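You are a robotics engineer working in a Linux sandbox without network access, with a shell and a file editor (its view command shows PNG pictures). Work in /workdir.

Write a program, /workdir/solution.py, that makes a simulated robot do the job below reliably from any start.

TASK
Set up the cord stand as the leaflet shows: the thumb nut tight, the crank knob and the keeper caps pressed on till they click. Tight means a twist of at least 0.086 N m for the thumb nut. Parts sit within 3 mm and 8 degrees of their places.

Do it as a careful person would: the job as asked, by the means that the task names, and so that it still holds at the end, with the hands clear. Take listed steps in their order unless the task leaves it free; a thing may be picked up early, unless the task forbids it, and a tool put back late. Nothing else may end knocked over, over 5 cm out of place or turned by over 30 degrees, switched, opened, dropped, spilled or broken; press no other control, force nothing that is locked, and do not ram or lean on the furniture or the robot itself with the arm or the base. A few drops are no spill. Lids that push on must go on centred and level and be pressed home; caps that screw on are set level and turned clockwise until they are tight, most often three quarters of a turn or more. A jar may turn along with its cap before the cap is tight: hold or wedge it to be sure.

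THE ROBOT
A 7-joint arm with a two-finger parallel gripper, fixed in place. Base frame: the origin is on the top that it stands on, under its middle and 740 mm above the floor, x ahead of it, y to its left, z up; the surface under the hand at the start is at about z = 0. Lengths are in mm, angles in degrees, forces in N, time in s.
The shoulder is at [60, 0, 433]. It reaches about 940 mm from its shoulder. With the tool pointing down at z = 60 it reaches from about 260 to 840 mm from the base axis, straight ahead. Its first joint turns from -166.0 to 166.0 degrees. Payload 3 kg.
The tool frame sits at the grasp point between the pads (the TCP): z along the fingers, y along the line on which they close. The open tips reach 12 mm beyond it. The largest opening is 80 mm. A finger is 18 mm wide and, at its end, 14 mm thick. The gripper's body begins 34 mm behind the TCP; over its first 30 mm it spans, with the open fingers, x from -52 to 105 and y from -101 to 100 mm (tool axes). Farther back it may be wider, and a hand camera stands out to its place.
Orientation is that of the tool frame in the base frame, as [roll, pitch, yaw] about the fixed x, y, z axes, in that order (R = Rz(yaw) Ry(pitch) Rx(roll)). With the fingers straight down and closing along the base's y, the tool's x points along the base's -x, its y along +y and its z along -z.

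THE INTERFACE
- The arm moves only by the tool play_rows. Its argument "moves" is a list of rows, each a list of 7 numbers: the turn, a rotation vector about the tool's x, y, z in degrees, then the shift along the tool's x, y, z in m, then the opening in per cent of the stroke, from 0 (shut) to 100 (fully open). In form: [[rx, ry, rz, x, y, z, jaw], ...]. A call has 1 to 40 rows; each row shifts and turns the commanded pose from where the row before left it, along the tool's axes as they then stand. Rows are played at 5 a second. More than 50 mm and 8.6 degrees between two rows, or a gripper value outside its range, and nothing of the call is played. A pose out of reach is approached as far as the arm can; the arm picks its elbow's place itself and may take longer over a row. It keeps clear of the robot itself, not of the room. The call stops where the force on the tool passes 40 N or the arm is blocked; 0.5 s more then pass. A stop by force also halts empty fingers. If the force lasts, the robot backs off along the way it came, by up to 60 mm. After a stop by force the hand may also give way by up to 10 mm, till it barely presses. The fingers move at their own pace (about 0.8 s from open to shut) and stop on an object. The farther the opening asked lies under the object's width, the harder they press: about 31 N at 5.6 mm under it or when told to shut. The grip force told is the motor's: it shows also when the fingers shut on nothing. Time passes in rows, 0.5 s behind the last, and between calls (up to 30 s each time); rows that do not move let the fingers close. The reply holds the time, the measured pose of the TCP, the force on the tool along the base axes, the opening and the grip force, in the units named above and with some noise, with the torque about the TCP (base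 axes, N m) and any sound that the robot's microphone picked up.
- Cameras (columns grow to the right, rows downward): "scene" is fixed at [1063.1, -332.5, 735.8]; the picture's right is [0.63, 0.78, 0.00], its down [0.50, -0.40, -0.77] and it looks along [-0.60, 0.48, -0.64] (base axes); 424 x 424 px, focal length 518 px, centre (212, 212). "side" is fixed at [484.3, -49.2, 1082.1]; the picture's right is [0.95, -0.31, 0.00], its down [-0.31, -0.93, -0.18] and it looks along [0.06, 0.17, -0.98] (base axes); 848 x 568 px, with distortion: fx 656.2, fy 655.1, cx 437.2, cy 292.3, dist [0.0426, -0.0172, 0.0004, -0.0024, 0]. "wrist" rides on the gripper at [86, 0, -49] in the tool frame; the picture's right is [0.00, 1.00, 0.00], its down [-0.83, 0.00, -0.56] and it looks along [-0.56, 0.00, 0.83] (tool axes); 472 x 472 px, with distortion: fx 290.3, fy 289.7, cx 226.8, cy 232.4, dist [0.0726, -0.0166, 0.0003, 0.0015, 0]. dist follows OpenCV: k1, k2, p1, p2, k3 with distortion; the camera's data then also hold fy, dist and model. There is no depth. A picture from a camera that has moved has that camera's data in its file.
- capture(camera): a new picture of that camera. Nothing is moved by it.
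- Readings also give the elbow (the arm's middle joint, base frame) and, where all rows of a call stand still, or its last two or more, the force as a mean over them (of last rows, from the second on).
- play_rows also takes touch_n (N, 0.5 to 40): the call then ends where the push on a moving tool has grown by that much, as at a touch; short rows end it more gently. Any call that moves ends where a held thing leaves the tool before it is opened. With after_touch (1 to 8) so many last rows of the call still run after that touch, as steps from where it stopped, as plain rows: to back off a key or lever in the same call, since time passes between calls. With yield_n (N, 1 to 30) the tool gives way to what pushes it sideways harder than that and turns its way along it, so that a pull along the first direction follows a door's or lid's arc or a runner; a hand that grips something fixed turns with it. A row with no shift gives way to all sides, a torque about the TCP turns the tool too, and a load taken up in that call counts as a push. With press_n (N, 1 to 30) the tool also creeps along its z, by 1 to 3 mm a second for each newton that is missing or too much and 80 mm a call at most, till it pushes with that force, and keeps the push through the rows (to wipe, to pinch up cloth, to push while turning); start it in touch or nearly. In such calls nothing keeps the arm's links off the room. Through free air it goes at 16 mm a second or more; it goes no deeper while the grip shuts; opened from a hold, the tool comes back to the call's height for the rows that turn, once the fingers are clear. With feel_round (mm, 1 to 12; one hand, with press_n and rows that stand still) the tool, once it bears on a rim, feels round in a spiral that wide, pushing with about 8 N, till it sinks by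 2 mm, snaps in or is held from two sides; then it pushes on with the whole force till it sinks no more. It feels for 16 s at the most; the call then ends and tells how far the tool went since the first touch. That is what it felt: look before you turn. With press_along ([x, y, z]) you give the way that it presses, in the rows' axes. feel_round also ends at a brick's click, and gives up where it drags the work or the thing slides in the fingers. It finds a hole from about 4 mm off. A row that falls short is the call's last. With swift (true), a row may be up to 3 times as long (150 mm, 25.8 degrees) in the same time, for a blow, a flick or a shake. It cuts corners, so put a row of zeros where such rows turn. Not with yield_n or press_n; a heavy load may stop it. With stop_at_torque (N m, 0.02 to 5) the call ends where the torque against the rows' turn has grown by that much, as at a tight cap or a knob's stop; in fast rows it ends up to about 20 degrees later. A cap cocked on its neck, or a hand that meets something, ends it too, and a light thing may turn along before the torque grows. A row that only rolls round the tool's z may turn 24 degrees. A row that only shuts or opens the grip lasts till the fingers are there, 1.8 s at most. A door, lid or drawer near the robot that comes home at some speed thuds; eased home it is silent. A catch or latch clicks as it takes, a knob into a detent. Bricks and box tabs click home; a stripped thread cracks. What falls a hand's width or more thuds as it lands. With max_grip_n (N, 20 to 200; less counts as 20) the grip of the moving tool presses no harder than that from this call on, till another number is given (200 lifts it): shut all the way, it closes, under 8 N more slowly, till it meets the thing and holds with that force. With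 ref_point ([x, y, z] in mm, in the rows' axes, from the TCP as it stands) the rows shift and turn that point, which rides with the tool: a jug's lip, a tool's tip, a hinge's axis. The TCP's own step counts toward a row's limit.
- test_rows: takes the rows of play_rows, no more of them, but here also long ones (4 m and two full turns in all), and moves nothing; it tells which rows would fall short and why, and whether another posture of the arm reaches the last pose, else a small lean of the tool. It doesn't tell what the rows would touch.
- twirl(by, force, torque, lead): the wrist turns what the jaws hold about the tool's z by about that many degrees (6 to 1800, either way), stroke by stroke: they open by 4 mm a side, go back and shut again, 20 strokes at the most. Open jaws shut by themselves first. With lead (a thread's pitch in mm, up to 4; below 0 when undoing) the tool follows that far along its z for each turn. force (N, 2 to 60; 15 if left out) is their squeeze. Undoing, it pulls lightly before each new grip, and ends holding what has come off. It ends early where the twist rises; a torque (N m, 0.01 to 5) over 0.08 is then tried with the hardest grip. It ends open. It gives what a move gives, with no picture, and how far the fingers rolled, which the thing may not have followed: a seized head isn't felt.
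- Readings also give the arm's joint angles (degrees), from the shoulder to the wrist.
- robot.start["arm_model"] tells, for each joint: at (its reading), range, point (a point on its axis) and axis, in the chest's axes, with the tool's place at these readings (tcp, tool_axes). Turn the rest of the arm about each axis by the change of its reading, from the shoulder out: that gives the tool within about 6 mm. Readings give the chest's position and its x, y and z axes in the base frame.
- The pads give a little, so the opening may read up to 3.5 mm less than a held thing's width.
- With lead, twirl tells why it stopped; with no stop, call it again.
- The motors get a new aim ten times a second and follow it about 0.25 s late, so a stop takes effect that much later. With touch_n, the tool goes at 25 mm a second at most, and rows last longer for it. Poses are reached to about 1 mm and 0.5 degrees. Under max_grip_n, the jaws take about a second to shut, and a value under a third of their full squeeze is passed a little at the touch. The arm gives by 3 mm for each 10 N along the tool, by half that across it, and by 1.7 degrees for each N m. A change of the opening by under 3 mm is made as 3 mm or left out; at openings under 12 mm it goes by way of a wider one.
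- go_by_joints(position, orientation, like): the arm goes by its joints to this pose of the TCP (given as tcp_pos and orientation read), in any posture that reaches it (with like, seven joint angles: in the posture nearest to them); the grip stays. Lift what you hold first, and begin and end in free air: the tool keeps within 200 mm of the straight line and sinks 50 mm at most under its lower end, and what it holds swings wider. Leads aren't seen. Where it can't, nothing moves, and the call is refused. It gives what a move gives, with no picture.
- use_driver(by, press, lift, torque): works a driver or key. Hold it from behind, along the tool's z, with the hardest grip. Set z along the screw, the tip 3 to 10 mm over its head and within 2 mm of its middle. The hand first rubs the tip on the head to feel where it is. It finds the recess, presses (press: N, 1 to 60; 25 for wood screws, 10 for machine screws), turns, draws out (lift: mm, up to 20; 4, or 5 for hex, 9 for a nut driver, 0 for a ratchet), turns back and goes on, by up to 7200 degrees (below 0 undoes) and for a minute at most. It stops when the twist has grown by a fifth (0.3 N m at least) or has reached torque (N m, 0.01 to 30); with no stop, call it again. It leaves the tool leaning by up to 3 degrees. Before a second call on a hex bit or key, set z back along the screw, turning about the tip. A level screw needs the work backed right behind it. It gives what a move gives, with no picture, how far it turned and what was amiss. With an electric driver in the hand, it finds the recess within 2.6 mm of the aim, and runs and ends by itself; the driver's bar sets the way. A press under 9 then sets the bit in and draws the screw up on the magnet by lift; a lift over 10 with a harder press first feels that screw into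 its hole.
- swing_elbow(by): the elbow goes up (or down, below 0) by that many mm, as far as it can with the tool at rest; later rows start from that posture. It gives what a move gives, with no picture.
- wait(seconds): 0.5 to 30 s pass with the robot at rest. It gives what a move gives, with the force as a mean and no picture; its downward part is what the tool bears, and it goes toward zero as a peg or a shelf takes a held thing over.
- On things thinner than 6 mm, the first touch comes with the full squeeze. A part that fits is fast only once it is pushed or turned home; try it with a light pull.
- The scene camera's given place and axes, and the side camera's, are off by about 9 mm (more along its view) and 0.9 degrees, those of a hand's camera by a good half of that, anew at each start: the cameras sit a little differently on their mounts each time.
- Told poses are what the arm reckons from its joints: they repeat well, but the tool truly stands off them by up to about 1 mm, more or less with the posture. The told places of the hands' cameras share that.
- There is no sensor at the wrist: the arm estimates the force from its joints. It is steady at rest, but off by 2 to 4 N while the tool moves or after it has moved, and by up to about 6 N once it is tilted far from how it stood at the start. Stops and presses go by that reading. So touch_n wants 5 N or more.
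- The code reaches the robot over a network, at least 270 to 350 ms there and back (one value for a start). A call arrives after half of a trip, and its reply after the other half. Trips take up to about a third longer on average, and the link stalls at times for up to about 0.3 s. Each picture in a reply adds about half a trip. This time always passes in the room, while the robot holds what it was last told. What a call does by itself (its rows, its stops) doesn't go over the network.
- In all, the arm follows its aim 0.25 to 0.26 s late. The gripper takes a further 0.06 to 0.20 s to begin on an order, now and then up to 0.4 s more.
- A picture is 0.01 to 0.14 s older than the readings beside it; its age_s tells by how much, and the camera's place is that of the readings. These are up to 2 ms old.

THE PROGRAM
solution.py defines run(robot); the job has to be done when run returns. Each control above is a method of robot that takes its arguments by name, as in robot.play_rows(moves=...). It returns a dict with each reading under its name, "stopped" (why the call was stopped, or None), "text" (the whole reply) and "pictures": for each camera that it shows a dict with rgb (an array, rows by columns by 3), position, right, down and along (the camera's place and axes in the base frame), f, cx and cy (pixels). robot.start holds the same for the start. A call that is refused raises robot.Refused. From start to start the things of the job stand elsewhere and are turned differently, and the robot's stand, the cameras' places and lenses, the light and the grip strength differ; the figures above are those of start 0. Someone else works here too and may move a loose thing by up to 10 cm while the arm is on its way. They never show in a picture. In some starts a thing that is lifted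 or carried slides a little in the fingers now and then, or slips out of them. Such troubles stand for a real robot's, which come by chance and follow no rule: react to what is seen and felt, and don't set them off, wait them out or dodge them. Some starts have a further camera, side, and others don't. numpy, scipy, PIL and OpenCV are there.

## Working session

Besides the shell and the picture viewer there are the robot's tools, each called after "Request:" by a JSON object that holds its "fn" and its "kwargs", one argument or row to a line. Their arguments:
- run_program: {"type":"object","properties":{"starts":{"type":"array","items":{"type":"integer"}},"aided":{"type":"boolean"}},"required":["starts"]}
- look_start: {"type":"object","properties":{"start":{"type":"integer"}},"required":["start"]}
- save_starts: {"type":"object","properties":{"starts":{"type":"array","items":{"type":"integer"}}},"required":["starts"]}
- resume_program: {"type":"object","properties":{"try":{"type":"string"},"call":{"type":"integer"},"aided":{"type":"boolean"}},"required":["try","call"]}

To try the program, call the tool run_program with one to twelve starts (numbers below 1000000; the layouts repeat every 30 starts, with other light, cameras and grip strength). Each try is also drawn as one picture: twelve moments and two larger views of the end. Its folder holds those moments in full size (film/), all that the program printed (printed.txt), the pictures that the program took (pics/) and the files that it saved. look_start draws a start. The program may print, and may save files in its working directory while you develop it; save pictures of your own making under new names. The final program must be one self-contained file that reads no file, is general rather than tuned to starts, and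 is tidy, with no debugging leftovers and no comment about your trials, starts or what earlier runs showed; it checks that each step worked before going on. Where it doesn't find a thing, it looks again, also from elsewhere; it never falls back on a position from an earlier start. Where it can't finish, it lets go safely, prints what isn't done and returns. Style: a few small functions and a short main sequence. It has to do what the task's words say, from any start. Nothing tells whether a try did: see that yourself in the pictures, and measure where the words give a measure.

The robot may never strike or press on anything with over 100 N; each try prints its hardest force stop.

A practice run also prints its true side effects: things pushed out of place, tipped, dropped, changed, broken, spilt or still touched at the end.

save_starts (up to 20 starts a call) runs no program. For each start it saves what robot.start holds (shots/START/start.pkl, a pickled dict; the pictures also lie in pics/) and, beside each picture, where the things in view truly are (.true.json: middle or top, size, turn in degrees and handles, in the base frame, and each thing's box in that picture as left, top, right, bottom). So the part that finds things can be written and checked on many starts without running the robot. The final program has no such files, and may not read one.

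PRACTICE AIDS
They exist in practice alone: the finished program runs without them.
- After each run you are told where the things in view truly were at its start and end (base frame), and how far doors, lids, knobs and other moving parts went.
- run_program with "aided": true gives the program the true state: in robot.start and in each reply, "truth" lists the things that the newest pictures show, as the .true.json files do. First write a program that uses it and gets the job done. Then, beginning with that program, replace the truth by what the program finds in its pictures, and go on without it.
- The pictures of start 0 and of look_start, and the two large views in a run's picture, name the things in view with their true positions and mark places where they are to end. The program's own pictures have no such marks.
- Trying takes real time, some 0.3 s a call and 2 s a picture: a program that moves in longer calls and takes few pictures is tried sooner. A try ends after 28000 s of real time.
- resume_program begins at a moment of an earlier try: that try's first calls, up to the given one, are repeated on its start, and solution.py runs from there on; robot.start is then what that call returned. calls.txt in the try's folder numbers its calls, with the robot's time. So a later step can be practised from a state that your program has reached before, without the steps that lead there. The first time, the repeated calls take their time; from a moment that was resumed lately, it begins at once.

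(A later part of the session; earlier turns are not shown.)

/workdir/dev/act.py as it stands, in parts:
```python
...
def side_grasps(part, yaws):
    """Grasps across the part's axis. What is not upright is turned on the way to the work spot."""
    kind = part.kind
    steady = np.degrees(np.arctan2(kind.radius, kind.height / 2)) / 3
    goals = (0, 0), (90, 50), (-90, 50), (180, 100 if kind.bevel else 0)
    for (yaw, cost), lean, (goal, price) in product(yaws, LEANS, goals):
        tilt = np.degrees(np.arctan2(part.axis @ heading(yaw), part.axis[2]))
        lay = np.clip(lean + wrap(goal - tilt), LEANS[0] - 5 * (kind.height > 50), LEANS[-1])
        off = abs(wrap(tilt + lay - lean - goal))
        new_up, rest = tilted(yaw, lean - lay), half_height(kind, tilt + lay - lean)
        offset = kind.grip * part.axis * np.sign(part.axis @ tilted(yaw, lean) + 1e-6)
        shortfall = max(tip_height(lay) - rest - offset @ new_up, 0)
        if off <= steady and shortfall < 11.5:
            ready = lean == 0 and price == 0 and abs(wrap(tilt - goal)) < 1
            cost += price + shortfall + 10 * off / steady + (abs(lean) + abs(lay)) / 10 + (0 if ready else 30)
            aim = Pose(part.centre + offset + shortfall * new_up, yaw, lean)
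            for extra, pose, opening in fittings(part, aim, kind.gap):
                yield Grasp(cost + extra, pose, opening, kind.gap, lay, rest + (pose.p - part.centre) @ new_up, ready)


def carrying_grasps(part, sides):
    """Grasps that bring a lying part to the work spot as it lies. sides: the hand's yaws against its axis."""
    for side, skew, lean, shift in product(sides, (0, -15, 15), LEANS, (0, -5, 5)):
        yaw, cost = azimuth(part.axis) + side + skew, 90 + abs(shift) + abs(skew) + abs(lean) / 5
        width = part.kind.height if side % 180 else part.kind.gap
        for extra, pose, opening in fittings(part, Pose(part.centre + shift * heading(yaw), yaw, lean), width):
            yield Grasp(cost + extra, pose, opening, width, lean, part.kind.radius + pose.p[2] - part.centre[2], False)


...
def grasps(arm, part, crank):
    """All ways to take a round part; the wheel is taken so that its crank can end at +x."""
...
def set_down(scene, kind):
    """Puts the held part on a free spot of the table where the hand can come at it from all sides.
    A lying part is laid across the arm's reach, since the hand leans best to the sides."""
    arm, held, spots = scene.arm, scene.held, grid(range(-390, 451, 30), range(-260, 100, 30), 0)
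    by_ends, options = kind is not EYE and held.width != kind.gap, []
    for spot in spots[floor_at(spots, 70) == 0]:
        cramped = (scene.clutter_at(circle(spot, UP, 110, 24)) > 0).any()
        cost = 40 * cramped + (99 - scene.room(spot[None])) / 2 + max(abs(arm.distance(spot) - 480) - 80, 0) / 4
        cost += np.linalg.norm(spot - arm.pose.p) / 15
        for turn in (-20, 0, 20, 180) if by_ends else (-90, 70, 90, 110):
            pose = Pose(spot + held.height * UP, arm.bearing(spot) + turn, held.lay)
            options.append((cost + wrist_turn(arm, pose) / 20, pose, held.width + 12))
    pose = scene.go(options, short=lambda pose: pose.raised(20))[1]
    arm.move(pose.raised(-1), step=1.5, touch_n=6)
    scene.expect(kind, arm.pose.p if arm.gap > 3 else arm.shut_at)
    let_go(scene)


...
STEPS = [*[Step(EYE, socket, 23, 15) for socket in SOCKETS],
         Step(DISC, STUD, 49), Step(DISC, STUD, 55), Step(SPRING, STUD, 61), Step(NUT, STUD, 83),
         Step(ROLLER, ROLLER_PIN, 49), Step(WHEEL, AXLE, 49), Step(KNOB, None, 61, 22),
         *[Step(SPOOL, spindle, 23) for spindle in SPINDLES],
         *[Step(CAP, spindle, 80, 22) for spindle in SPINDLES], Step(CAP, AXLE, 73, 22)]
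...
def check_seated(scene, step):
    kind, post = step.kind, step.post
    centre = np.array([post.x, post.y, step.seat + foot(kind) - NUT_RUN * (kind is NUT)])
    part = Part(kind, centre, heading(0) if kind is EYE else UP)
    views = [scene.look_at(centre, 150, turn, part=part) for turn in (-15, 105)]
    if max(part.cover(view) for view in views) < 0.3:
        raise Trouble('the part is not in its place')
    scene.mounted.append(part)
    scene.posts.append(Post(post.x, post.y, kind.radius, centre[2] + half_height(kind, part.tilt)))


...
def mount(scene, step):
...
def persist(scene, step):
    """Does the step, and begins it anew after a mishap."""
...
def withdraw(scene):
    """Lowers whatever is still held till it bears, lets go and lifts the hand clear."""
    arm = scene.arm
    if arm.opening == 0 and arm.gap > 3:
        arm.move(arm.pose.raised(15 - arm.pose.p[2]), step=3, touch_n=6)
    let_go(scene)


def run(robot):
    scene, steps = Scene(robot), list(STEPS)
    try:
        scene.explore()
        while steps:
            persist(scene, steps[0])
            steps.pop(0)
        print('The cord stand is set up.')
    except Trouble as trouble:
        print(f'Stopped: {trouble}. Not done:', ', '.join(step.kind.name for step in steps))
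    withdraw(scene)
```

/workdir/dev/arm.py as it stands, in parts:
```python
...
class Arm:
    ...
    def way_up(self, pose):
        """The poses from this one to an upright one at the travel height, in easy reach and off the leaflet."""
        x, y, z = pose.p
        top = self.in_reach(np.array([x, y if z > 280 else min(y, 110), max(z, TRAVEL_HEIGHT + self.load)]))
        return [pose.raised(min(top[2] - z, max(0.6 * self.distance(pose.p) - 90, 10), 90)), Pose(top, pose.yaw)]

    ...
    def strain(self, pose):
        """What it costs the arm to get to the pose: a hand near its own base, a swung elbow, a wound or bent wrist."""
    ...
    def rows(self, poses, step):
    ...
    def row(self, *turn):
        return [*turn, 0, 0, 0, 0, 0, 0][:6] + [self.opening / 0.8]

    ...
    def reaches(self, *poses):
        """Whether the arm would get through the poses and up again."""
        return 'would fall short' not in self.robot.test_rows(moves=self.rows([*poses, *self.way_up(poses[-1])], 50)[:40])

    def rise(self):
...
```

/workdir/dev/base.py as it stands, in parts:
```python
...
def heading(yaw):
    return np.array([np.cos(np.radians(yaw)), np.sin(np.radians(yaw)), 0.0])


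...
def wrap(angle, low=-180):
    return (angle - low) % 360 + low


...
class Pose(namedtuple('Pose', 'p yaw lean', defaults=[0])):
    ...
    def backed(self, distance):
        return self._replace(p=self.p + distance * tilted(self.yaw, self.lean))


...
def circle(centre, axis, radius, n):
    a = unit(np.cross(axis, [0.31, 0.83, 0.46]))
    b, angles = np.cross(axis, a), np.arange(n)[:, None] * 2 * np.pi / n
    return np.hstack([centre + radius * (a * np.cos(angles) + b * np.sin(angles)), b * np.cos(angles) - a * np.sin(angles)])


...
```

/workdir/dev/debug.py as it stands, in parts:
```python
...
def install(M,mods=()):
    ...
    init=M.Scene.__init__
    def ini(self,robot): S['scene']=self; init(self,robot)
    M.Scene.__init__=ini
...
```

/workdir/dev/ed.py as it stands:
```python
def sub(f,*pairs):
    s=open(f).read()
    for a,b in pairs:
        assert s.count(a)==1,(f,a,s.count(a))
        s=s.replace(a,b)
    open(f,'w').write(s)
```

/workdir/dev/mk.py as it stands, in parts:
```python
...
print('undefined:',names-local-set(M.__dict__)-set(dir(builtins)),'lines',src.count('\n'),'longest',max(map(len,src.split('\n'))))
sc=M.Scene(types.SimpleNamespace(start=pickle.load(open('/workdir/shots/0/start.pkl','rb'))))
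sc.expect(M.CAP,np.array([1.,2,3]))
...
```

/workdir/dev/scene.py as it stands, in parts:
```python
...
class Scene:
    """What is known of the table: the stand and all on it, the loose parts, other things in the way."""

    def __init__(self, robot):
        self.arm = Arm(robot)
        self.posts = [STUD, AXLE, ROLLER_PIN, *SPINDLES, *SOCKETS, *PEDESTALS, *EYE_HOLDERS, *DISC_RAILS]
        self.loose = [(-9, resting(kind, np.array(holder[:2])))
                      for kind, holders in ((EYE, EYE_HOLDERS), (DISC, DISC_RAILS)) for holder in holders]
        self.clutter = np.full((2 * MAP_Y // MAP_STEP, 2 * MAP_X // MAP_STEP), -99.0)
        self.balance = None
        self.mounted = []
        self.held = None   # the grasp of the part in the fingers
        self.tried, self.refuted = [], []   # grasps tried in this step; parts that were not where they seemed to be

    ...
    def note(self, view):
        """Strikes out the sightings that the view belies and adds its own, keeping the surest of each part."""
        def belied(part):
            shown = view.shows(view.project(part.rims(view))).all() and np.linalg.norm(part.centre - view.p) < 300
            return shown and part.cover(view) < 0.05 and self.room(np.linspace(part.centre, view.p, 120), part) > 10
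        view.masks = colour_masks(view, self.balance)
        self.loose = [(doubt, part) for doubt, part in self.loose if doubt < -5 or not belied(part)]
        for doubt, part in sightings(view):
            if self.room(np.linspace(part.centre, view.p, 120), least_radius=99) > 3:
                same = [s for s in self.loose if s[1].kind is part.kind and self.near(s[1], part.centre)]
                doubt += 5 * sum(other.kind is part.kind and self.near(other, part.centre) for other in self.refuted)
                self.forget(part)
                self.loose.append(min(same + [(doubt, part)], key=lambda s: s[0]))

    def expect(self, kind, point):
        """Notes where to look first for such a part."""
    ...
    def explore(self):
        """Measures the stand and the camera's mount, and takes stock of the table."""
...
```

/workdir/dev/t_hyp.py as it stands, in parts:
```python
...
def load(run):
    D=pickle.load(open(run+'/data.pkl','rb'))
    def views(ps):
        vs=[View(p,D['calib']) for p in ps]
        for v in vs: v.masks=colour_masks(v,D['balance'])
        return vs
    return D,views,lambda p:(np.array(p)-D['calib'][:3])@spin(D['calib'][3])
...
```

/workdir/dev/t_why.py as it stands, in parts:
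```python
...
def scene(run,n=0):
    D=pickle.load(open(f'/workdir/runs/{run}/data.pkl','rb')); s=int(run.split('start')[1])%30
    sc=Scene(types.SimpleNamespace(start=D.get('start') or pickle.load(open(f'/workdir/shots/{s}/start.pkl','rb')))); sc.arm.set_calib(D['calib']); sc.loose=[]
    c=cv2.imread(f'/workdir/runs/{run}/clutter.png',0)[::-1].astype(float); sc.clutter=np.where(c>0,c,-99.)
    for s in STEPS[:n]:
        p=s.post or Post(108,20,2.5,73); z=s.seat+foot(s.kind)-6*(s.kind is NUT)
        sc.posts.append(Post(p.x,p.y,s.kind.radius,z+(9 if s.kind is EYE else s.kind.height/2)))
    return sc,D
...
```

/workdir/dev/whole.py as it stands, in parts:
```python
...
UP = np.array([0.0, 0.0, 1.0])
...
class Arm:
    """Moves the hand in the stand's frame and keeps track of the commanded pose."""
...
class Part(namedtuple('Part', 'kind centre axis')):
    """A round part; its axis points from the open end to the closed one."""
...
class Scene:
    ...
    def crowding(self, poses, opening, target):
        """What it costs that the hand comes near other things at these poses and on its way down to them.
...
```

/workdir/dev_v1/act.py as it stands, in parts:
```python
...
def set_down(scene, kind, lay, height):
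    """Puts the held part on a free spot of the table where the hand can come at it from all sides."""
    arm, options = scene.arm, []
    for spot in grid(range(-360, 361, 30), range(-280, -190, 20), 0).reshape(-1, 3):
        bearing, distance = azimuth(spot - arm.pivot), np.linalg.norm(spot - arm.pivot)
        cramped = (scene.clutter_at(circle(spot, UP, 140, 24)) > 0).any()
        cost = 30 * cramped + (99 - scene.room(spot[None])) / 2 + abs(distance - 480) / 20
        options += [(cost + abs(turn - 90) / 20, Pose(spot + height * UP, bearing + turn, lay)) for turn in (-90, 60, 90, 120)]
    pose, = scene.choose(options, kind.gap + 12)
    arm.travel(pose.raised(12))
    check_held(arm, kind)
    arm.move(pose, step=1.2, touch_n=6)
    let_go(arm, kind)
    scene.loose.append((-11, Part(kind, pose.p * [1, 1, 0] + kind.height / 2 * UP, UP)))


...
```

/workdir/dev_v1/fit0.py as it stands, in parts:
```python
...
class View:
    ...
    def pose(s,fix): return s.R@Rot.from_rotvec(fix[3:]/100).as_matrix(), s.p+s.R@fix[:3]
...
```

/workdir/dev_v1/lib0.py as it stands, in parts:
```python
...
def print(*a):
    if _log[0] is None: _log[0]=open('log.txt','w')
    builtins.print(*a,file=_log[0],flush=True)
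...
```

```bash
cd /workdir/dev; cat > st.sh <<'EOF'
#!/bin/bash
# st.sh run from to : the events of one step
sed -n "/^> mount.*$2/,/^> mount.*$3/p" ../runs/$1/log.txt | grep -E "^! (mount|DROP)|^> (take|mount|survey)|  hyp|carry False|left the tool|NEW|refused|TOUCH.*$4" | grep -v "touch_n': 6" | sed -E 's/ J \[[^]]*\]//; s/ \| c[^@]*@/ @/; s/ +/ /g; s/ \[call ([0-9]+)\]/ #\1/; s/ truth d=/ e/' | cut -c1-140
EOF
chmod +x st.sh; ./st.sh 037_start7 knob spool; echo; ./st.sh 037_start26 knob spool
```

```text
> mount crank knob 61 #616
 travel refused P([284.2 -72.7 123. ] y-35 l-10) d208 rel200
 hyp c-13.6 m3.2 t90 @[ 321.3 -100.6 5.8] t90 az-131 e[ 0.4 -0.4 2.2] tilt 90 yaw -41
> take G(c112 P([ 321.3 -100.6 21.1] y139 l45) w26/44 lay45 h21 False) d164 rel19 #654
 #657 play_rows 6 {'touch_n': 12} t=1278 [221.0, -42.9, 24.0] F [1.9, 0.6, 1.5] gap 44.1 0.0 ['stopped in row 6: TOUCH']
! mount TROUBLE the fingers did not get down to the part
> mount crank knob 61 #658
 travel refused P([284.3 -74.5 118. ] y-35 l-10) d206 rel200
 travel refused P([325.4 -55.5 118. ] y-95 l-10) d203 rel152
 hyp c-11.5 m3.0 t90 @[ 320.9 -100.3 6.3] t90 az-131 e[ 0.7 -0.7 1.7] tilt 90 yaw -41
> take G(c173 P([ 324.7 -103.6 16.9] y139 l45) w26/44 lay45 h17 False) d160 rel19 #699
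 #702 play_rows 7 {'touch_n': 12} t=1364 [220.3, -42.9, 23.9] F [0.1, 2.1, 2.9] gap 44.1 0.3 ['stopped in row 6: TOUCH']
! mount TROUBLE the fingers did not get down to the part
> mount crank knob 61 #703
 travel refused P([283.9 -74.3 118. ] y-35 l-10) d207 rel200
 travel refused P([325. -55.2 118. ] y-95 l-10) d203 rel152
 hyp c-13.4 m3.1 t90 @[ 321.2 -100.4 6.3] t90 az-131 e[ 0.5 -0.6 1.7] tilt 90 yaw -41
> take G(c233 P([ 324.9 -103.7 16.9] y139 l45) w26/44 lay45 h17 False) d160 rel20 #744
 #747 play_rows 6 {'touch_n': 12} t=1451 [220.2, -43.0, 24.0] F [3.0, 1.4, 1.6] gap 44.1 0.2 ['stopped in row 5: TOUCH']
! mount TROUBLE the fingers did not get down to the part
> mount crank knob 61 #748
> survey 90 #764
 travel refused P([284.2 -74.3 118. ] y-35 l-10) d206 rel200
 travel refused P([325.2 -55.3 118. ] y-95 l-10) d203 rel152
 hyp c-12.1 m3.2 t90 @[ 321.2 -100.4 6. ] t90 az-131 e[ 0.4 -0.6 2. ] tilt 90 yaw -41
> take G(c293 P([ 325. -103.6 16.9] y139 l45) w26/44 lay45 h17 False) d160 rel20 #850
 NEW knob [ -5. -201.3 8. ] 90 #866
 hyp c-16.2 m3.2 t90 @[ -5.6 -200.8 8. ] t90 az-76 e[ 0.5 -0.4 0. ] tilt 90 yaw 14
> take G(c51 P([ -3.9 -207.6 16.1] y-76 l50) w16/34 lay-35 h21 False) d408 rel109 #881
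 NEW knob [ -29.8 -192.1 8. ] 90 #897
 hyp c-15.8 m1.9 t90 @[ -30.4 -191.3 8.1] t90 az101 e[ 0.6 -0.7 -0.1] tilt 90 yaw 11
> take G(c56 P([ -31.7 -184.4 16.3] y101 l45) w16/34 lay-35 h23 False) d439 rel-72 #912
 NEW knob [-150.7 -233.7 13. ] 0 #929
 hyp c-24.3 m2.0 t0 @[-150.6 -232.9 12.6] t0 az0 e[-0.1 -0.8 0.4] tilt 0 yaw -151
> take G(c0 P([-150.6 -232.9 20. ] y-105 l0) w16/34 lay0 h20 True) d554 rel76 #944
 #950 play_rows 20 t=1798 [490.8, 139.8, 126.6] F [0.8, 0.6, -0.1] gap 0.0 20.6 ['stopped in row 13: the held thing left the tool; the comma
 carry False P([108. 20.5 104. ] y-165 l0) d396 rel57 [23.0, 24.0, -4.0, 144.0, 8.0, 12.0, -69.0] stopped in row 13: the held thing left the
 NEW knob [-26.9 -59.1 36. ] 0 #955
! mount TROUBLE the part has slipped
> mount crank knob 61 #957
 hyp c-16.9 m9.0 t0 @[-27.4 -58.8 35.4] t0 az0 e[ 0.4 -0.3 0.6] tilt 0 yaw 178
> take G(c0 P([-27.4 -58.8 41. ] y-75 l0) w16/34 lay0 h20 True) d468 rel128 #993
> mount cord spool 23 #1018

> mount crank knob 61 #539
 travel refused P([311.1 -7.7 123. ] y-44 l-10) d207 rel200
 hyp c-11.2 m2.4 t90 @[346.4 -35.6 5.5] t90 az147 e[-0.1 -0.3 2.5] tilt 90 yaw 147
 travel refused P([349.1 -31.4 16.1] y57 l50) d170 rel-51
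 travel refused P([349.1 -31.4 16.3] y57 l45) d170 rel-51
 travel refused P([349.1 -31.4 16.5] y57 l40) d170 rel-51
 travel refused P([349.1 -31.4 20.1] y57 l50) d170 rel-51
 travel refused P([349.1 -31.4 20.3] y57 l45) d170 rel-51
 travel refused P([349.1 -31.4 20.5] y57 l40) d170 rel-51
 travel refused P([347.9 -30.9 16.4] y-108 l-30) d171 rel144
 travel refused P([347.9 -30.9 16.2] y-108 l-25) d171 rel144
 travel refused P([347.9 -30.9 18.9] y-108 l-35) d171 rel144
> take G(c128 P([347.9 -30.9 16.1] y72 l50) w26/44 lay50 h16 False) d171 rel-36 #605
 carry False P([-120. -260. 36.1] y167 l50) d527 rel-20 [-46.0, 40.0, 5.0, 153.0, 23.0, 37.0, -2.0] None
 NEW knob [-116.2 -260.8 8. ] 90 #626
 hyp c-15.5 m2.2 t90 @[-115.8 -260.3 7.7] t90 az-116 e[-0.4 -0.4 0.3] tilt 90 yaw 153
> take G(c97 P([-115.8 -260.3 14.2] y154 l-5) w26/44 lay-5 h14 False) d523 rel-34 #641
 NEW knob [ -90. -260.1 8. ] 90 #657
 hyp c-15.5 m3.2 t90 @[ -89.9 -259.6 7.9] t90 az-102 e[-0.1 -0.5 0.1] tilt 90 yaw 168
> take G(c85 P([ -91.4 -266.4 13.5] y-102 l0) w16/34 lay0 h13 False) d500 rel69 #672
 NEW knob [ 0.5 -193.6 8. ] 90 #688
 hyp c-16.0 m2.2 t90 @[ 0.5 -192.8 7.9] t90 az-109 e[ 0. -0.8 0.1] tilt 90 yaw 161
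> take G(c95 P([ 0.5 -192.8 13.5] y161 l0) w26/44 lay0 h13 False) d402 rel-19 #703
 NEW knob [ 1.2 -200. 8. ] 90 #719
 hyp c-13.6 m3.9 t90 @[ 0.5 -199.6 7.6] t90 az-69 e[ 0.7 -0.4 0.4] tilt 90 yaw -159
> take G(c97 P([ 0.5 -199.6 14.2] y-159 l5) w26/44 lay5 h14 False) d402 rel20 #734
! mount TROUBLE the part does not stay upright
> mount crank knob 61 #745
 NEW knob [-179.8 -259.3 8. ] 90 #752
 hyp c-13.2 m3.4 t90 @[-180. -259.2 7.6] t90 az-64 e[ 0.2 -0.1 0.4] tilt 90 yaw -154
> take G(c87 P([-183.2 -252.9 14.2] y-64 l-5) w16/34 lay-5 h14 False) d589 rel111 #783
 NEW knob [ 34.4 -267.1 8. ] 90 #799
 hyp c-14.2 m4.0 t90 @[ 34. -266.9 7.6] t90 az-60 e[ 0.4 -0.2 0.4] tilt 90 yaw -150
> take G(c89 P([ 30.5 -260.9 14.9] y-60 l-10) w16/34 lay-10 h15 False) d378 rel110 #814
 NEW knob [ -50.4 -302.5 8. ] 90 #815
! mount TROUBLE the part is no longer there
> mount crank knob 61 #816
 hyp 
 hyp c-14.2 m3.7 t90 @[ -50.8 -301.8 7.7] t90 az-51 e[ 0.3 -0.7 0.3] tilt 90 yaw 39
> take G(c85 P([ -46.3 -307.3 13.5] y-51 l0) w16/34 lay0 h13 False) d463 rel115 #869
 hyp c-14.7 m3.7 t90 @[ -0.7 -192.6 8. ] t90 az-90 e[ 0.5 -0.3 0. ] tilt 90 yaw 1
> take G(c87 P([ -0.8 -185.6 14.2] y-90 l-5) w16/34 lay-5 h14 False) d404 rel91 #900
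 hyp c-16.6 m2.6 t90 @[ 34.2 -266.8 8. ] t90 az-60 e[ 0.2 -0.4 -0. ] tilt 90 yaw 30
> take G(c89 P([ 30.7 -260.7 14.9] y120 l10) w16/34 lay10 h15 False) d378 rel-70 #931
 NEW knob [ 31.6 -192.2 8. ] 90 #947
 hyp c-13.7 m5.3 t90 @[ 31.7 -192.4 7.8] t90 az70 e[-0.1 0.2 0.2] tilt 90 yaw 161
> take G(c56 P([ 34. -185.8 16.3] y70 l45) w16/34 lay-35 h23 False) d369 rel-109 #962
 NEW knob [ -32.7 -190.1 8. ] 90 #978
 hyp c-14.9 m2.7 t90 @[ -32.9 -189.7 8.1] t90 az103 e[ 0.2 -0.4 -0.1] tilt 90 yaw 13
> take G(c56 P([ -34.5 -182.9 16.3] y103 l45) w16/34 lay-35 h23 False) d437 rel-76 #993
! mount TROUBLE the part does not stay upright
> mount crank knob 61 #1004
 NEW knob [ 32.3 -205.6 13. ] 0 #1011
 hyp c-23.5 m2.1 t0 @[ 31.6 -204.9 12.4] t0 az0 e[ 0.7 -0.7 0.6] tilt 0 yaw -158
> take G(c0 P([ 31.6 -204.9 20. ] y-180 l0) w16/34 lay0 h20 True) d371 rel-2 #1041
> mount cord spool 23 #1066
```

```bash
cd /workdir/dev; python3 - <<'EOF'
from ed import sub
sub('arm.py',("        return 'would fall short' not in self.robot.test_rows(moves=self.rows([*poses, *self.way_up(poses[-1])], 50)[:40])\n",
"        rows = [self.row(), *self.rows([*poses, *self.way_up(poses[-1])], 50)]\n        return 'would fall short' not in self.robot.test_rows(moves=rows[:40])\n"))
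EOF
python3 - <<'EOF'
from t_why import *
sc,D=scene('037_start26',8)
for c,az in ((-180,-259,8),-64),((0.5,-193,8),-109),((-90,-260,8),-102),((34,-267,8),-60):
    p=Part(KNOB,np.array(c,float),heading(az))
    w=[g for g in grasps(sc.arm,p,0) if g.cost<84]
    print(c,az,sorted((round(g.cost),round(min(sc.crowding([g.pose.backed(45),g.pose],g.opening,p),999)),round(min(sc.arm.strain(g.pose),999)),round(wrap(g.pose.yaw)),g.pose.lean) for g in w)[:6])
print(sc.clutter[::-1][170:250:4,100:260:8].astype(int))
EOF
grep -A1 "^calib" ../runs/037_start26/log.txt | cut -c1-900
```

```text
(-180, -259, 8) -64 [(51, 300, 0, -64, 50), (54, 999, 16, 116, -35), (56, 31, 0, -64, 45), (56, 999, 13, 116, -30), (67, 300, 0, -64, 50), (67, 300, 0, -64, 50)]
(0.5, -193, 8) -109 [(51, 0, 0, -109, 50), (54, 0, 18, 71, -35), (56, 0, 0, -109, 45), (56, 0, 16, 71, -30), (67, 0, 0, -109, 50), (67, 0, 0, -109, 50)]
(-90, -260, 8) -102 [(51, 300, 0, -102, 50), (54, 999, 999, 78, -35), (56, 31, 0, -102, 45), (56, 999, 999, 78, -30), (67, 300, 0, -102, 50), (67, 300, 0, -102, 50)]
(34, -267, 8) -60 [(51, 300, 0, -60, 50), (54, 999, 21, 120, -35), (56, 300, 0, -60, 45), (56, 999, 22, 120, -30), (67, 300, 0, -60, 50), (67, 300, 0, -60, 50)]
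[[-99 -99 -99 -99 -99 -99 -99 -99 -99 -99 -99 -99 -99 -99 -99 -99 -99 -99
  -99 -99]
 [-99 -99 -99 -99 -99 -99 -99 -99 -99 -99 -99 -99 -99 -99 -99 -99 -99 -99
  -99 -99]
 [-99 -99 -99 -99 -99 -99 -99 -99 -99 -99 -99 -99 -99 -99 -99 -99 -99 -99
  -99  60]
 [-99 -99 -99 -99 -99 -99 -99 -99 -99 -99 -99 -99 -99 -99 -99 -99 -99 -99
   60  60]
 [-99 -99 -99 -99 -99 -99 -99 -99 -99 -99 -99 -99 -99 -99 -99 -99 -99 -99
   60  60]
 [-99 -99 -99 -99 -99 -99 -99 -99 -99 -99 -99 -99 -99 -99 -99 -99 -99 -99
   60  60]
 [-99 -99 -99 -99 -99 -99 -99 -99 -99 -99 -99 -99 -99 -99 -99 -99 -99  60
   60  60]
 [-99 -99 -99 -99 -99 -99 -99 -99 -99 -99 -99 -99 -99 -99 -99 -99  60  60
   60  60]
 [-99 -99 -99 -99 -99 -99 -99 -99 -99 -99 -99 -99 -99 -99 -99 -99  60  60
   60  60]
 [-99 -99 -99 -99 -99 -99 -99 -99 -99 -99 -99 -99 -99 -99 -99 -99  60  60
   60  60]
 [-99 -99 -99 -99 -99 -99 -99 -99 -99 -99 -99 -99 -99 -99 -99 -99  60  60
   60  60]
 [-99 -99 -99 -99 -99 -99 -99 -99 -99 -99 -99 -99 -99 -99 -99 -99 -99  60
   60  60]
 [-99 -99 -99 -99 -99 -99 -99 -99 -99 -99 -99 -99 -99 -99 -99 -99 -99  60
   60  60]
 [ 60  60  60 -99  60  60  60  60  60  60  60  60  60  60  60  60  60  60
   60  60]
 [ 60  60  60  60  60  60  60  60  60  60  60  60  60  60  60  60  60  60
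   60  60]
 [ 60  60  60  60  60  60  60  60  60  60  60  60  60  60  60  60  60  60
   60  60]
 [ 60  60  60  60  60  60  60  60  60  60  60  60  60  60  60  60  60  60
   60  60]
 [ 60  60  60  60  60  60  60  60  60  60  60  60  60  60  60  60  60  60
   60  60]
 [ 60  60  60  60  60  60  60  60  60  60  60  60  60  60  60  60  60  60
   60  60]
 [ 60  60  60  60  60  60  60  60  60  60  60  60  60  60  60  60  60  60
   60  60]]
calib [481.27, 148.48, 0.0, 225.01, 4.91, -1.16, -2.15, 0.32, -0.17, -0.31]
loose ['-9.0 tension disc@[178. -20.  19.] t0 az0', '-9.0 tension disc@[233. -20.  19.] t0 az0', '2.5 cord spool@[-297.7   96.7   36.5] t0 az0', '1.4 cord spool@[-167.4  152.    27.5] t0 az0', '13.9 pinch roller@[ 11.8 -59.6  28. ] t0 az0', '6.3 thumb nut@[170.  247.1   6.5] t0 az0', '1.0 measuring wheel@[211.6  63.7  15. ] t0 az0', '12.5 spring@[ 25.4 -58.5  29. ] t0 az0', '3.0 guide eye@[-282.6   -7.9   33. ] t0 az0', '1.1 keeper cap@[-283.5   13.2   17. ] t0 az0', '2.6 pinch roller@[-172.7 -166.     7. ] t0 az0', '-9.0 guide eye@[-260.  -15.   47.] t0 az0', '-9.0 guide eye@[-190.  -15.   47.] t0 az0', '1.4 keeper cap@[-268.5 -213.2    8. ] t0 az0', '1.2 keeper cap@[-173.5 -165.5    8. ] t0 az0', '11.9 spring@[ -8.6 -65.3  29. ] t0 az0', '1.4 tension disc@[ 254.7 -132.7    3. ] t0 az0', '1.5 thumb nut@[ -79.4 -188.2    6.5] t0 az0', '1.4 spring@[227.7 -84.9  17. ] t0 az0', '1.7 pinch r
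```

```bash
cd /workdir/dev; grep -A14 "call 881\]" ../runs/037_start7/log.txt | sed -E 's/ J \[[^]]*\]//' | cut -c1-200 | tail -13; grep -A10 "call 962\]" ../runs/037_start26/log.txt | sed -E 's/ J \[[^]]*\]//' | cut -c1-200 | tail -7;  grep -A10 "call 993\]" ../runs/037_start26/log.txt | sed -E 's/ J \[[^]]*\]//' | cut -c1-200 | tail -7
```

```text
  cover 0.78 keeper cap@[  71.2 -114.8   17. ] t0 az0 truth d=[ 2.2 -1.   0. ] tilt 0 yaw 19
  cover 0.87 crank knob@[  -5.6 -200.8    8. ] t90 az-76 truth d=[ 0.5 -0.4 -0. ] tilt 90 yaw 14
   #883 play_rows 6 {'touch_n': 12} t=1663 [363.0, 268.7, 25.7] F [0.8, 3.4, 1.2] gap 34.2 0.0 
   #884 play_rows 7 {'touch_n': 12} t=1666 [372.3, 262.9, 15.9] F [-1.3, 2.8, 1.3] gap 34.2 0.0 
   #885 play_rows 1  t=1667 [372.3, 263.0, 15.9] F [-1.3, 2.7, 1.1] gap 15.0 26.0 
> set_down  crank knob [call 885]
   #886 play_rows 4  t=1669 [372.3, 262.8, 47.8] F [-0.5, 2.7, -0.4] gap 15.0 25.9 
   #887 play_rows 14  t=1673 [396.3, 275.6, 41.3] F [-0.3, -0.9, 2.4] gap 15.0 25.8 
  carry True P([ -30.  -200.    41.3] y-76 l-35) d435 rel110 [-25.0, 60.0, 44.0, 129.0, -28.0, 33.0, -111.0] 
   #889 play_rows 14 {'touch_n': 6} t=1676 [396.8, 276.2, 28.4] F [-0.8, 0.8, 3.6] gap 15.0 25.0 ['stopped in row 12: TOUCH']
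   #890 play_rows 1  t=1678 [396.8, 276.2, 28.9] F [-1.4, 1.9, 2.6] gap 28.1 0.1 
   #891 play_rows 6  t=1680 [397.6, 275.0, 118.5] F [1.5, 0.5, 0.7] gap 28.1 0.0 
> inspect  crank knob@[ -30.5 -200.1   13. ] t0 az0 [call 891]
   #965 play_rows 6 {'touch_n': 12} t=1896 [325.4, 255.8, 16.7] F [-1.0, -2.6, -0.8] gap 34.5 0.1 
   #966 play_rows 1  t=1897 [325.5, 255.8, 16.7] F [-1.2, -2.8, -0.9] gap 14.7 39.9 
> set_down  crank knob [call 966]
   #967 play_rows 4  t=1900 [325.6, 255.9, 47.7] F [0.3, -1.3, -1.7] gap 14.7 39.4 
   #968 play_rows 30  t=1907 [361.2, 310.6, 42.7] F [-0.8, -1.5, -1.1] gap 14.7 40.3 
  carry True P([ -30.  -200.    42.5] y-89 l-35) d433 rel90 [-32.0, 71.0, 47.0, 133.0, -53.0, 25.0, -80.0] 
   #970 play_rows 14 {'touch_n': 6} t=1910 [362.1, 311.2, 30.5] F [-2.9, -2.1, -1.2] gap 14.7 40.0 ['stopped in row 10: TOUCH']
  cover 0.89 crank knob@[ -32.9 -189.7    8. ] t90 az103 truth d=[ 0.2 -0.4 -0. ] tilt 90 yaw 13
   #995 play_rows 7 {'touch_n': 12} t=1958 [384.9, 296.1, 27.3] F [0.0, -1.7, -0.5] gap 34.5 0.1 
   #996 play_rows 6 {'touch_n': 12} t=1960 [376.4, 302.5, 16.5] F [0.0, -2.2, -1.3] gap 34.5 0.1 
   #997 play_rows 1  t=1962 [376.2, 302.6, 16.3] F [0.1, -2.3, -1.3] gap 15.0 40.0 
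> set_down  crank knob [call 997]
   #998 play_rows 4  t=1964 [375.8, 302.6, 48.0] F [-0.5, -1.3, -2.5] gap 15.0 39.6 
   #999 play_rows 28  t=1970 [319.1, 268.1, 42.3] F [0.1, -0.2, -0.9] gap 15.0 40.3 
```

```bash
cd /workdir/dev; grep -E "^   #(65[4-8]|74[4-8]|85[0-5]) " ../runs/037_start7/log.txt | cut -c1-220; python3 -c "
import pickle;print(pickle.load(open('/workdir/shots/7/start.pkl','rb'))['arm_model']['range'])"
```

```text
   #654 play_rows 7  t=1272 [249.7, -41.0, 52.6] F [1.6, 1.3, 0.6] gap 44.1 0.1 J [-4, 33, -3, 154, -10, 38, 0] 
   #656 play_rows 7 {'touch_n': 12} t=1275 [229.4, -42.1, 31.9] F [1.5, 1.0, 1.6] gap 44.1 0.0 J [-3, 38, -4, 155, -10, 32, 0] 
   #657 play_rows 6 {'touch_n': 12} t=1278 [221.0, -42.9, 24.0] F [1.9, 0.6, 1.5] gap 44.1 0.0 J [-4, 39, -4, 155, -11, 30, 0] ['stopped in row 6: TOUCH']
   #658 play_rows 1  t=1279 [220.7, -42.9, 34.0] F [1.8, 1.4, 0.6] gap 44.1 0.0 J [-4, 37, -4, 156, -11, 31, 0] 
   #744 play_rows 7  t=1446 [244.9, -41.3, 48.1] F [0.9, 0.5, 1.9] gap 44.1 0.0 J [-4, 34, -3, 154, -10, 37, 0] 
   #746 play_rows 7 {'touch_n': 12} t=1449 [223.9, -42.1, 27.7] F [1.4, 0.0, 0.6] gap 44.1 0.0 J [-4, 39, -4, 155, -11, 31, 0] 
   #747 play_rows 6 {'touch_n': 12} t=1451 [220.2, -43.0, 24.0] F [3.0, 1.4, 1.6] gap 44.1 0.2 J [-4, 39, -4, 155, -12, 30, 0] ['stopped in row 5: TOUCH']
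   #748 play_rows 1  t=1452 [220.2, -42.7, 33.9] F [-0.1, 1.3, 1.3] gap 44.1 0.0 J [-4, 37, -4, 156, -12, 31, 0] 
   #850 play_rows 7  t=1603 [245.1, -40.3, 48.5] F [1.3, -0.3, 1.2] gap 44.1 0.0 J [-4, 34, -3, 154, -10, 37, 0] 
   #852 play_rows 6 {'touch_n': 12} t=1606 [223.9, -42.1, 27.3] F [1.8, 0.9, 1.9] gap 44.1 0.1 J [-4, 39, -4, 155, -11, 31, 0] 
   #853 play_rows 7 {'touch_n': 12} t=1608 [213.7, -43.5, 17.7] F [0.3, 1.2, 5.5] gap 44.1 0.0 J [-4, 41, -4, 155, -12, 28, 0] 
   #854 play_rows 1  t=1610 [213.4, -43.4, 17.4] F [1.5, 0.0, 1.1] gap 25.6 25.5 J [-4, 41, -4, 155, -12, 28, 1] 
   #855 play_rows 8  t=1612 [213.5, -43.6, 77.8] F [-0.1, 1.5, 1.7] gap 25.6 25.6 J [-4, 27, -4, 162, -12, 36, 0] 
[[-164.0, 164.0], [-99.0, 99.0], [-164.0, 164.0], [6.0, 174.0], [-164.0, 164.0], [-33.0, 179.0], [-209.0, 119.0]]
```

```bash
cd /workdir/dev; python3 - <<'EOF'
from ed import sub
sub('act.py',
("step=1.5, touch_n=6)","step=1.5, touch_n=10)"),
("step=3, touch_n=6)","step=3, touch_n=10)"),
("(90, 50), (-90, 50), (180, 100 if kind.bevel else 0)","(90, 80), (-90, 80), (180, 130 if kind.bevel else 0)"),
("side + skew, 90 + abs(shift)","side + skew, 120 + abs(shift)"),
("circle(spot, UP, 110, 24)","circle(spot, UP, 140, 24)"),
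('''    scene, steps = Scene(robot), list(STEPS)
    try:
        scene.explore()
        while steps:
            persist(scene, steps[0])
            steps.pop(0)
        print('The cord stand is set up.')
    except Trouble as trouble:
        print(f'Stopped: {trouble}. Not done:', ', '.join(step.kind.name for step in steps))
''','''    scene = Scene(robot, [step.kind for step in STEPS])
    try:
        scene.explore()
        for step in STEPS:
            persist(scene, step)
        print('The cord stand is set up.')
    except (Trouble, robot.Refused) as trouble:
        print(f'Stopped: {trouble}. Not mounted:', ', '.join(kind.name for kind in scene.needed))
'''),
("    scene.mounted.append(part)\n","    scene.mounted.append(part)\n    scene.needed.remove(kind)\n"))
sub('scene.py',
("    def __init__(self, robot):\n        self.arm = Arm(robot)\n","    def __init__(self, robot, needed):\n        self.arm = Arm(robot)\n"),
("        self.mounted = []\n","        self.needed, self.mounted = needed, []\n"),
("""                self.loose.append(min(same + [(doubt, part)], key=lambda s: s[0]))
""","""                self.loose.append(min(same + [(doubt, part)], key=lambda s: s[0]))
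        self.loose = [(doubt, part) for doubt, part in self.loose if part.kind in self.needed]
"""))
sub('debug.py',("def ini(self,robot): S['scene']=self; init(self,robot)","def ini(self,robot,n): S['scene']=self; init(self,robot,n)"))
sub('mk.py',("open('/workdir/shots/0/start.pkl','rb'))))","open('/workdir/shots/0/start.pkl','rb'))),[])"))
sub('t_why.py',("start.pkl','rb')))); sc.arm","start.pkl','rb'))),[]); sc.arm"))
EOF
python3 mk.py dev
```

```text
undefined: set() lines 1250 longest 126
eye [(0, 0, 0, 44, 8), (51, 50, -40, 40, 18), (44, 50, -32, 45, 8)]
```

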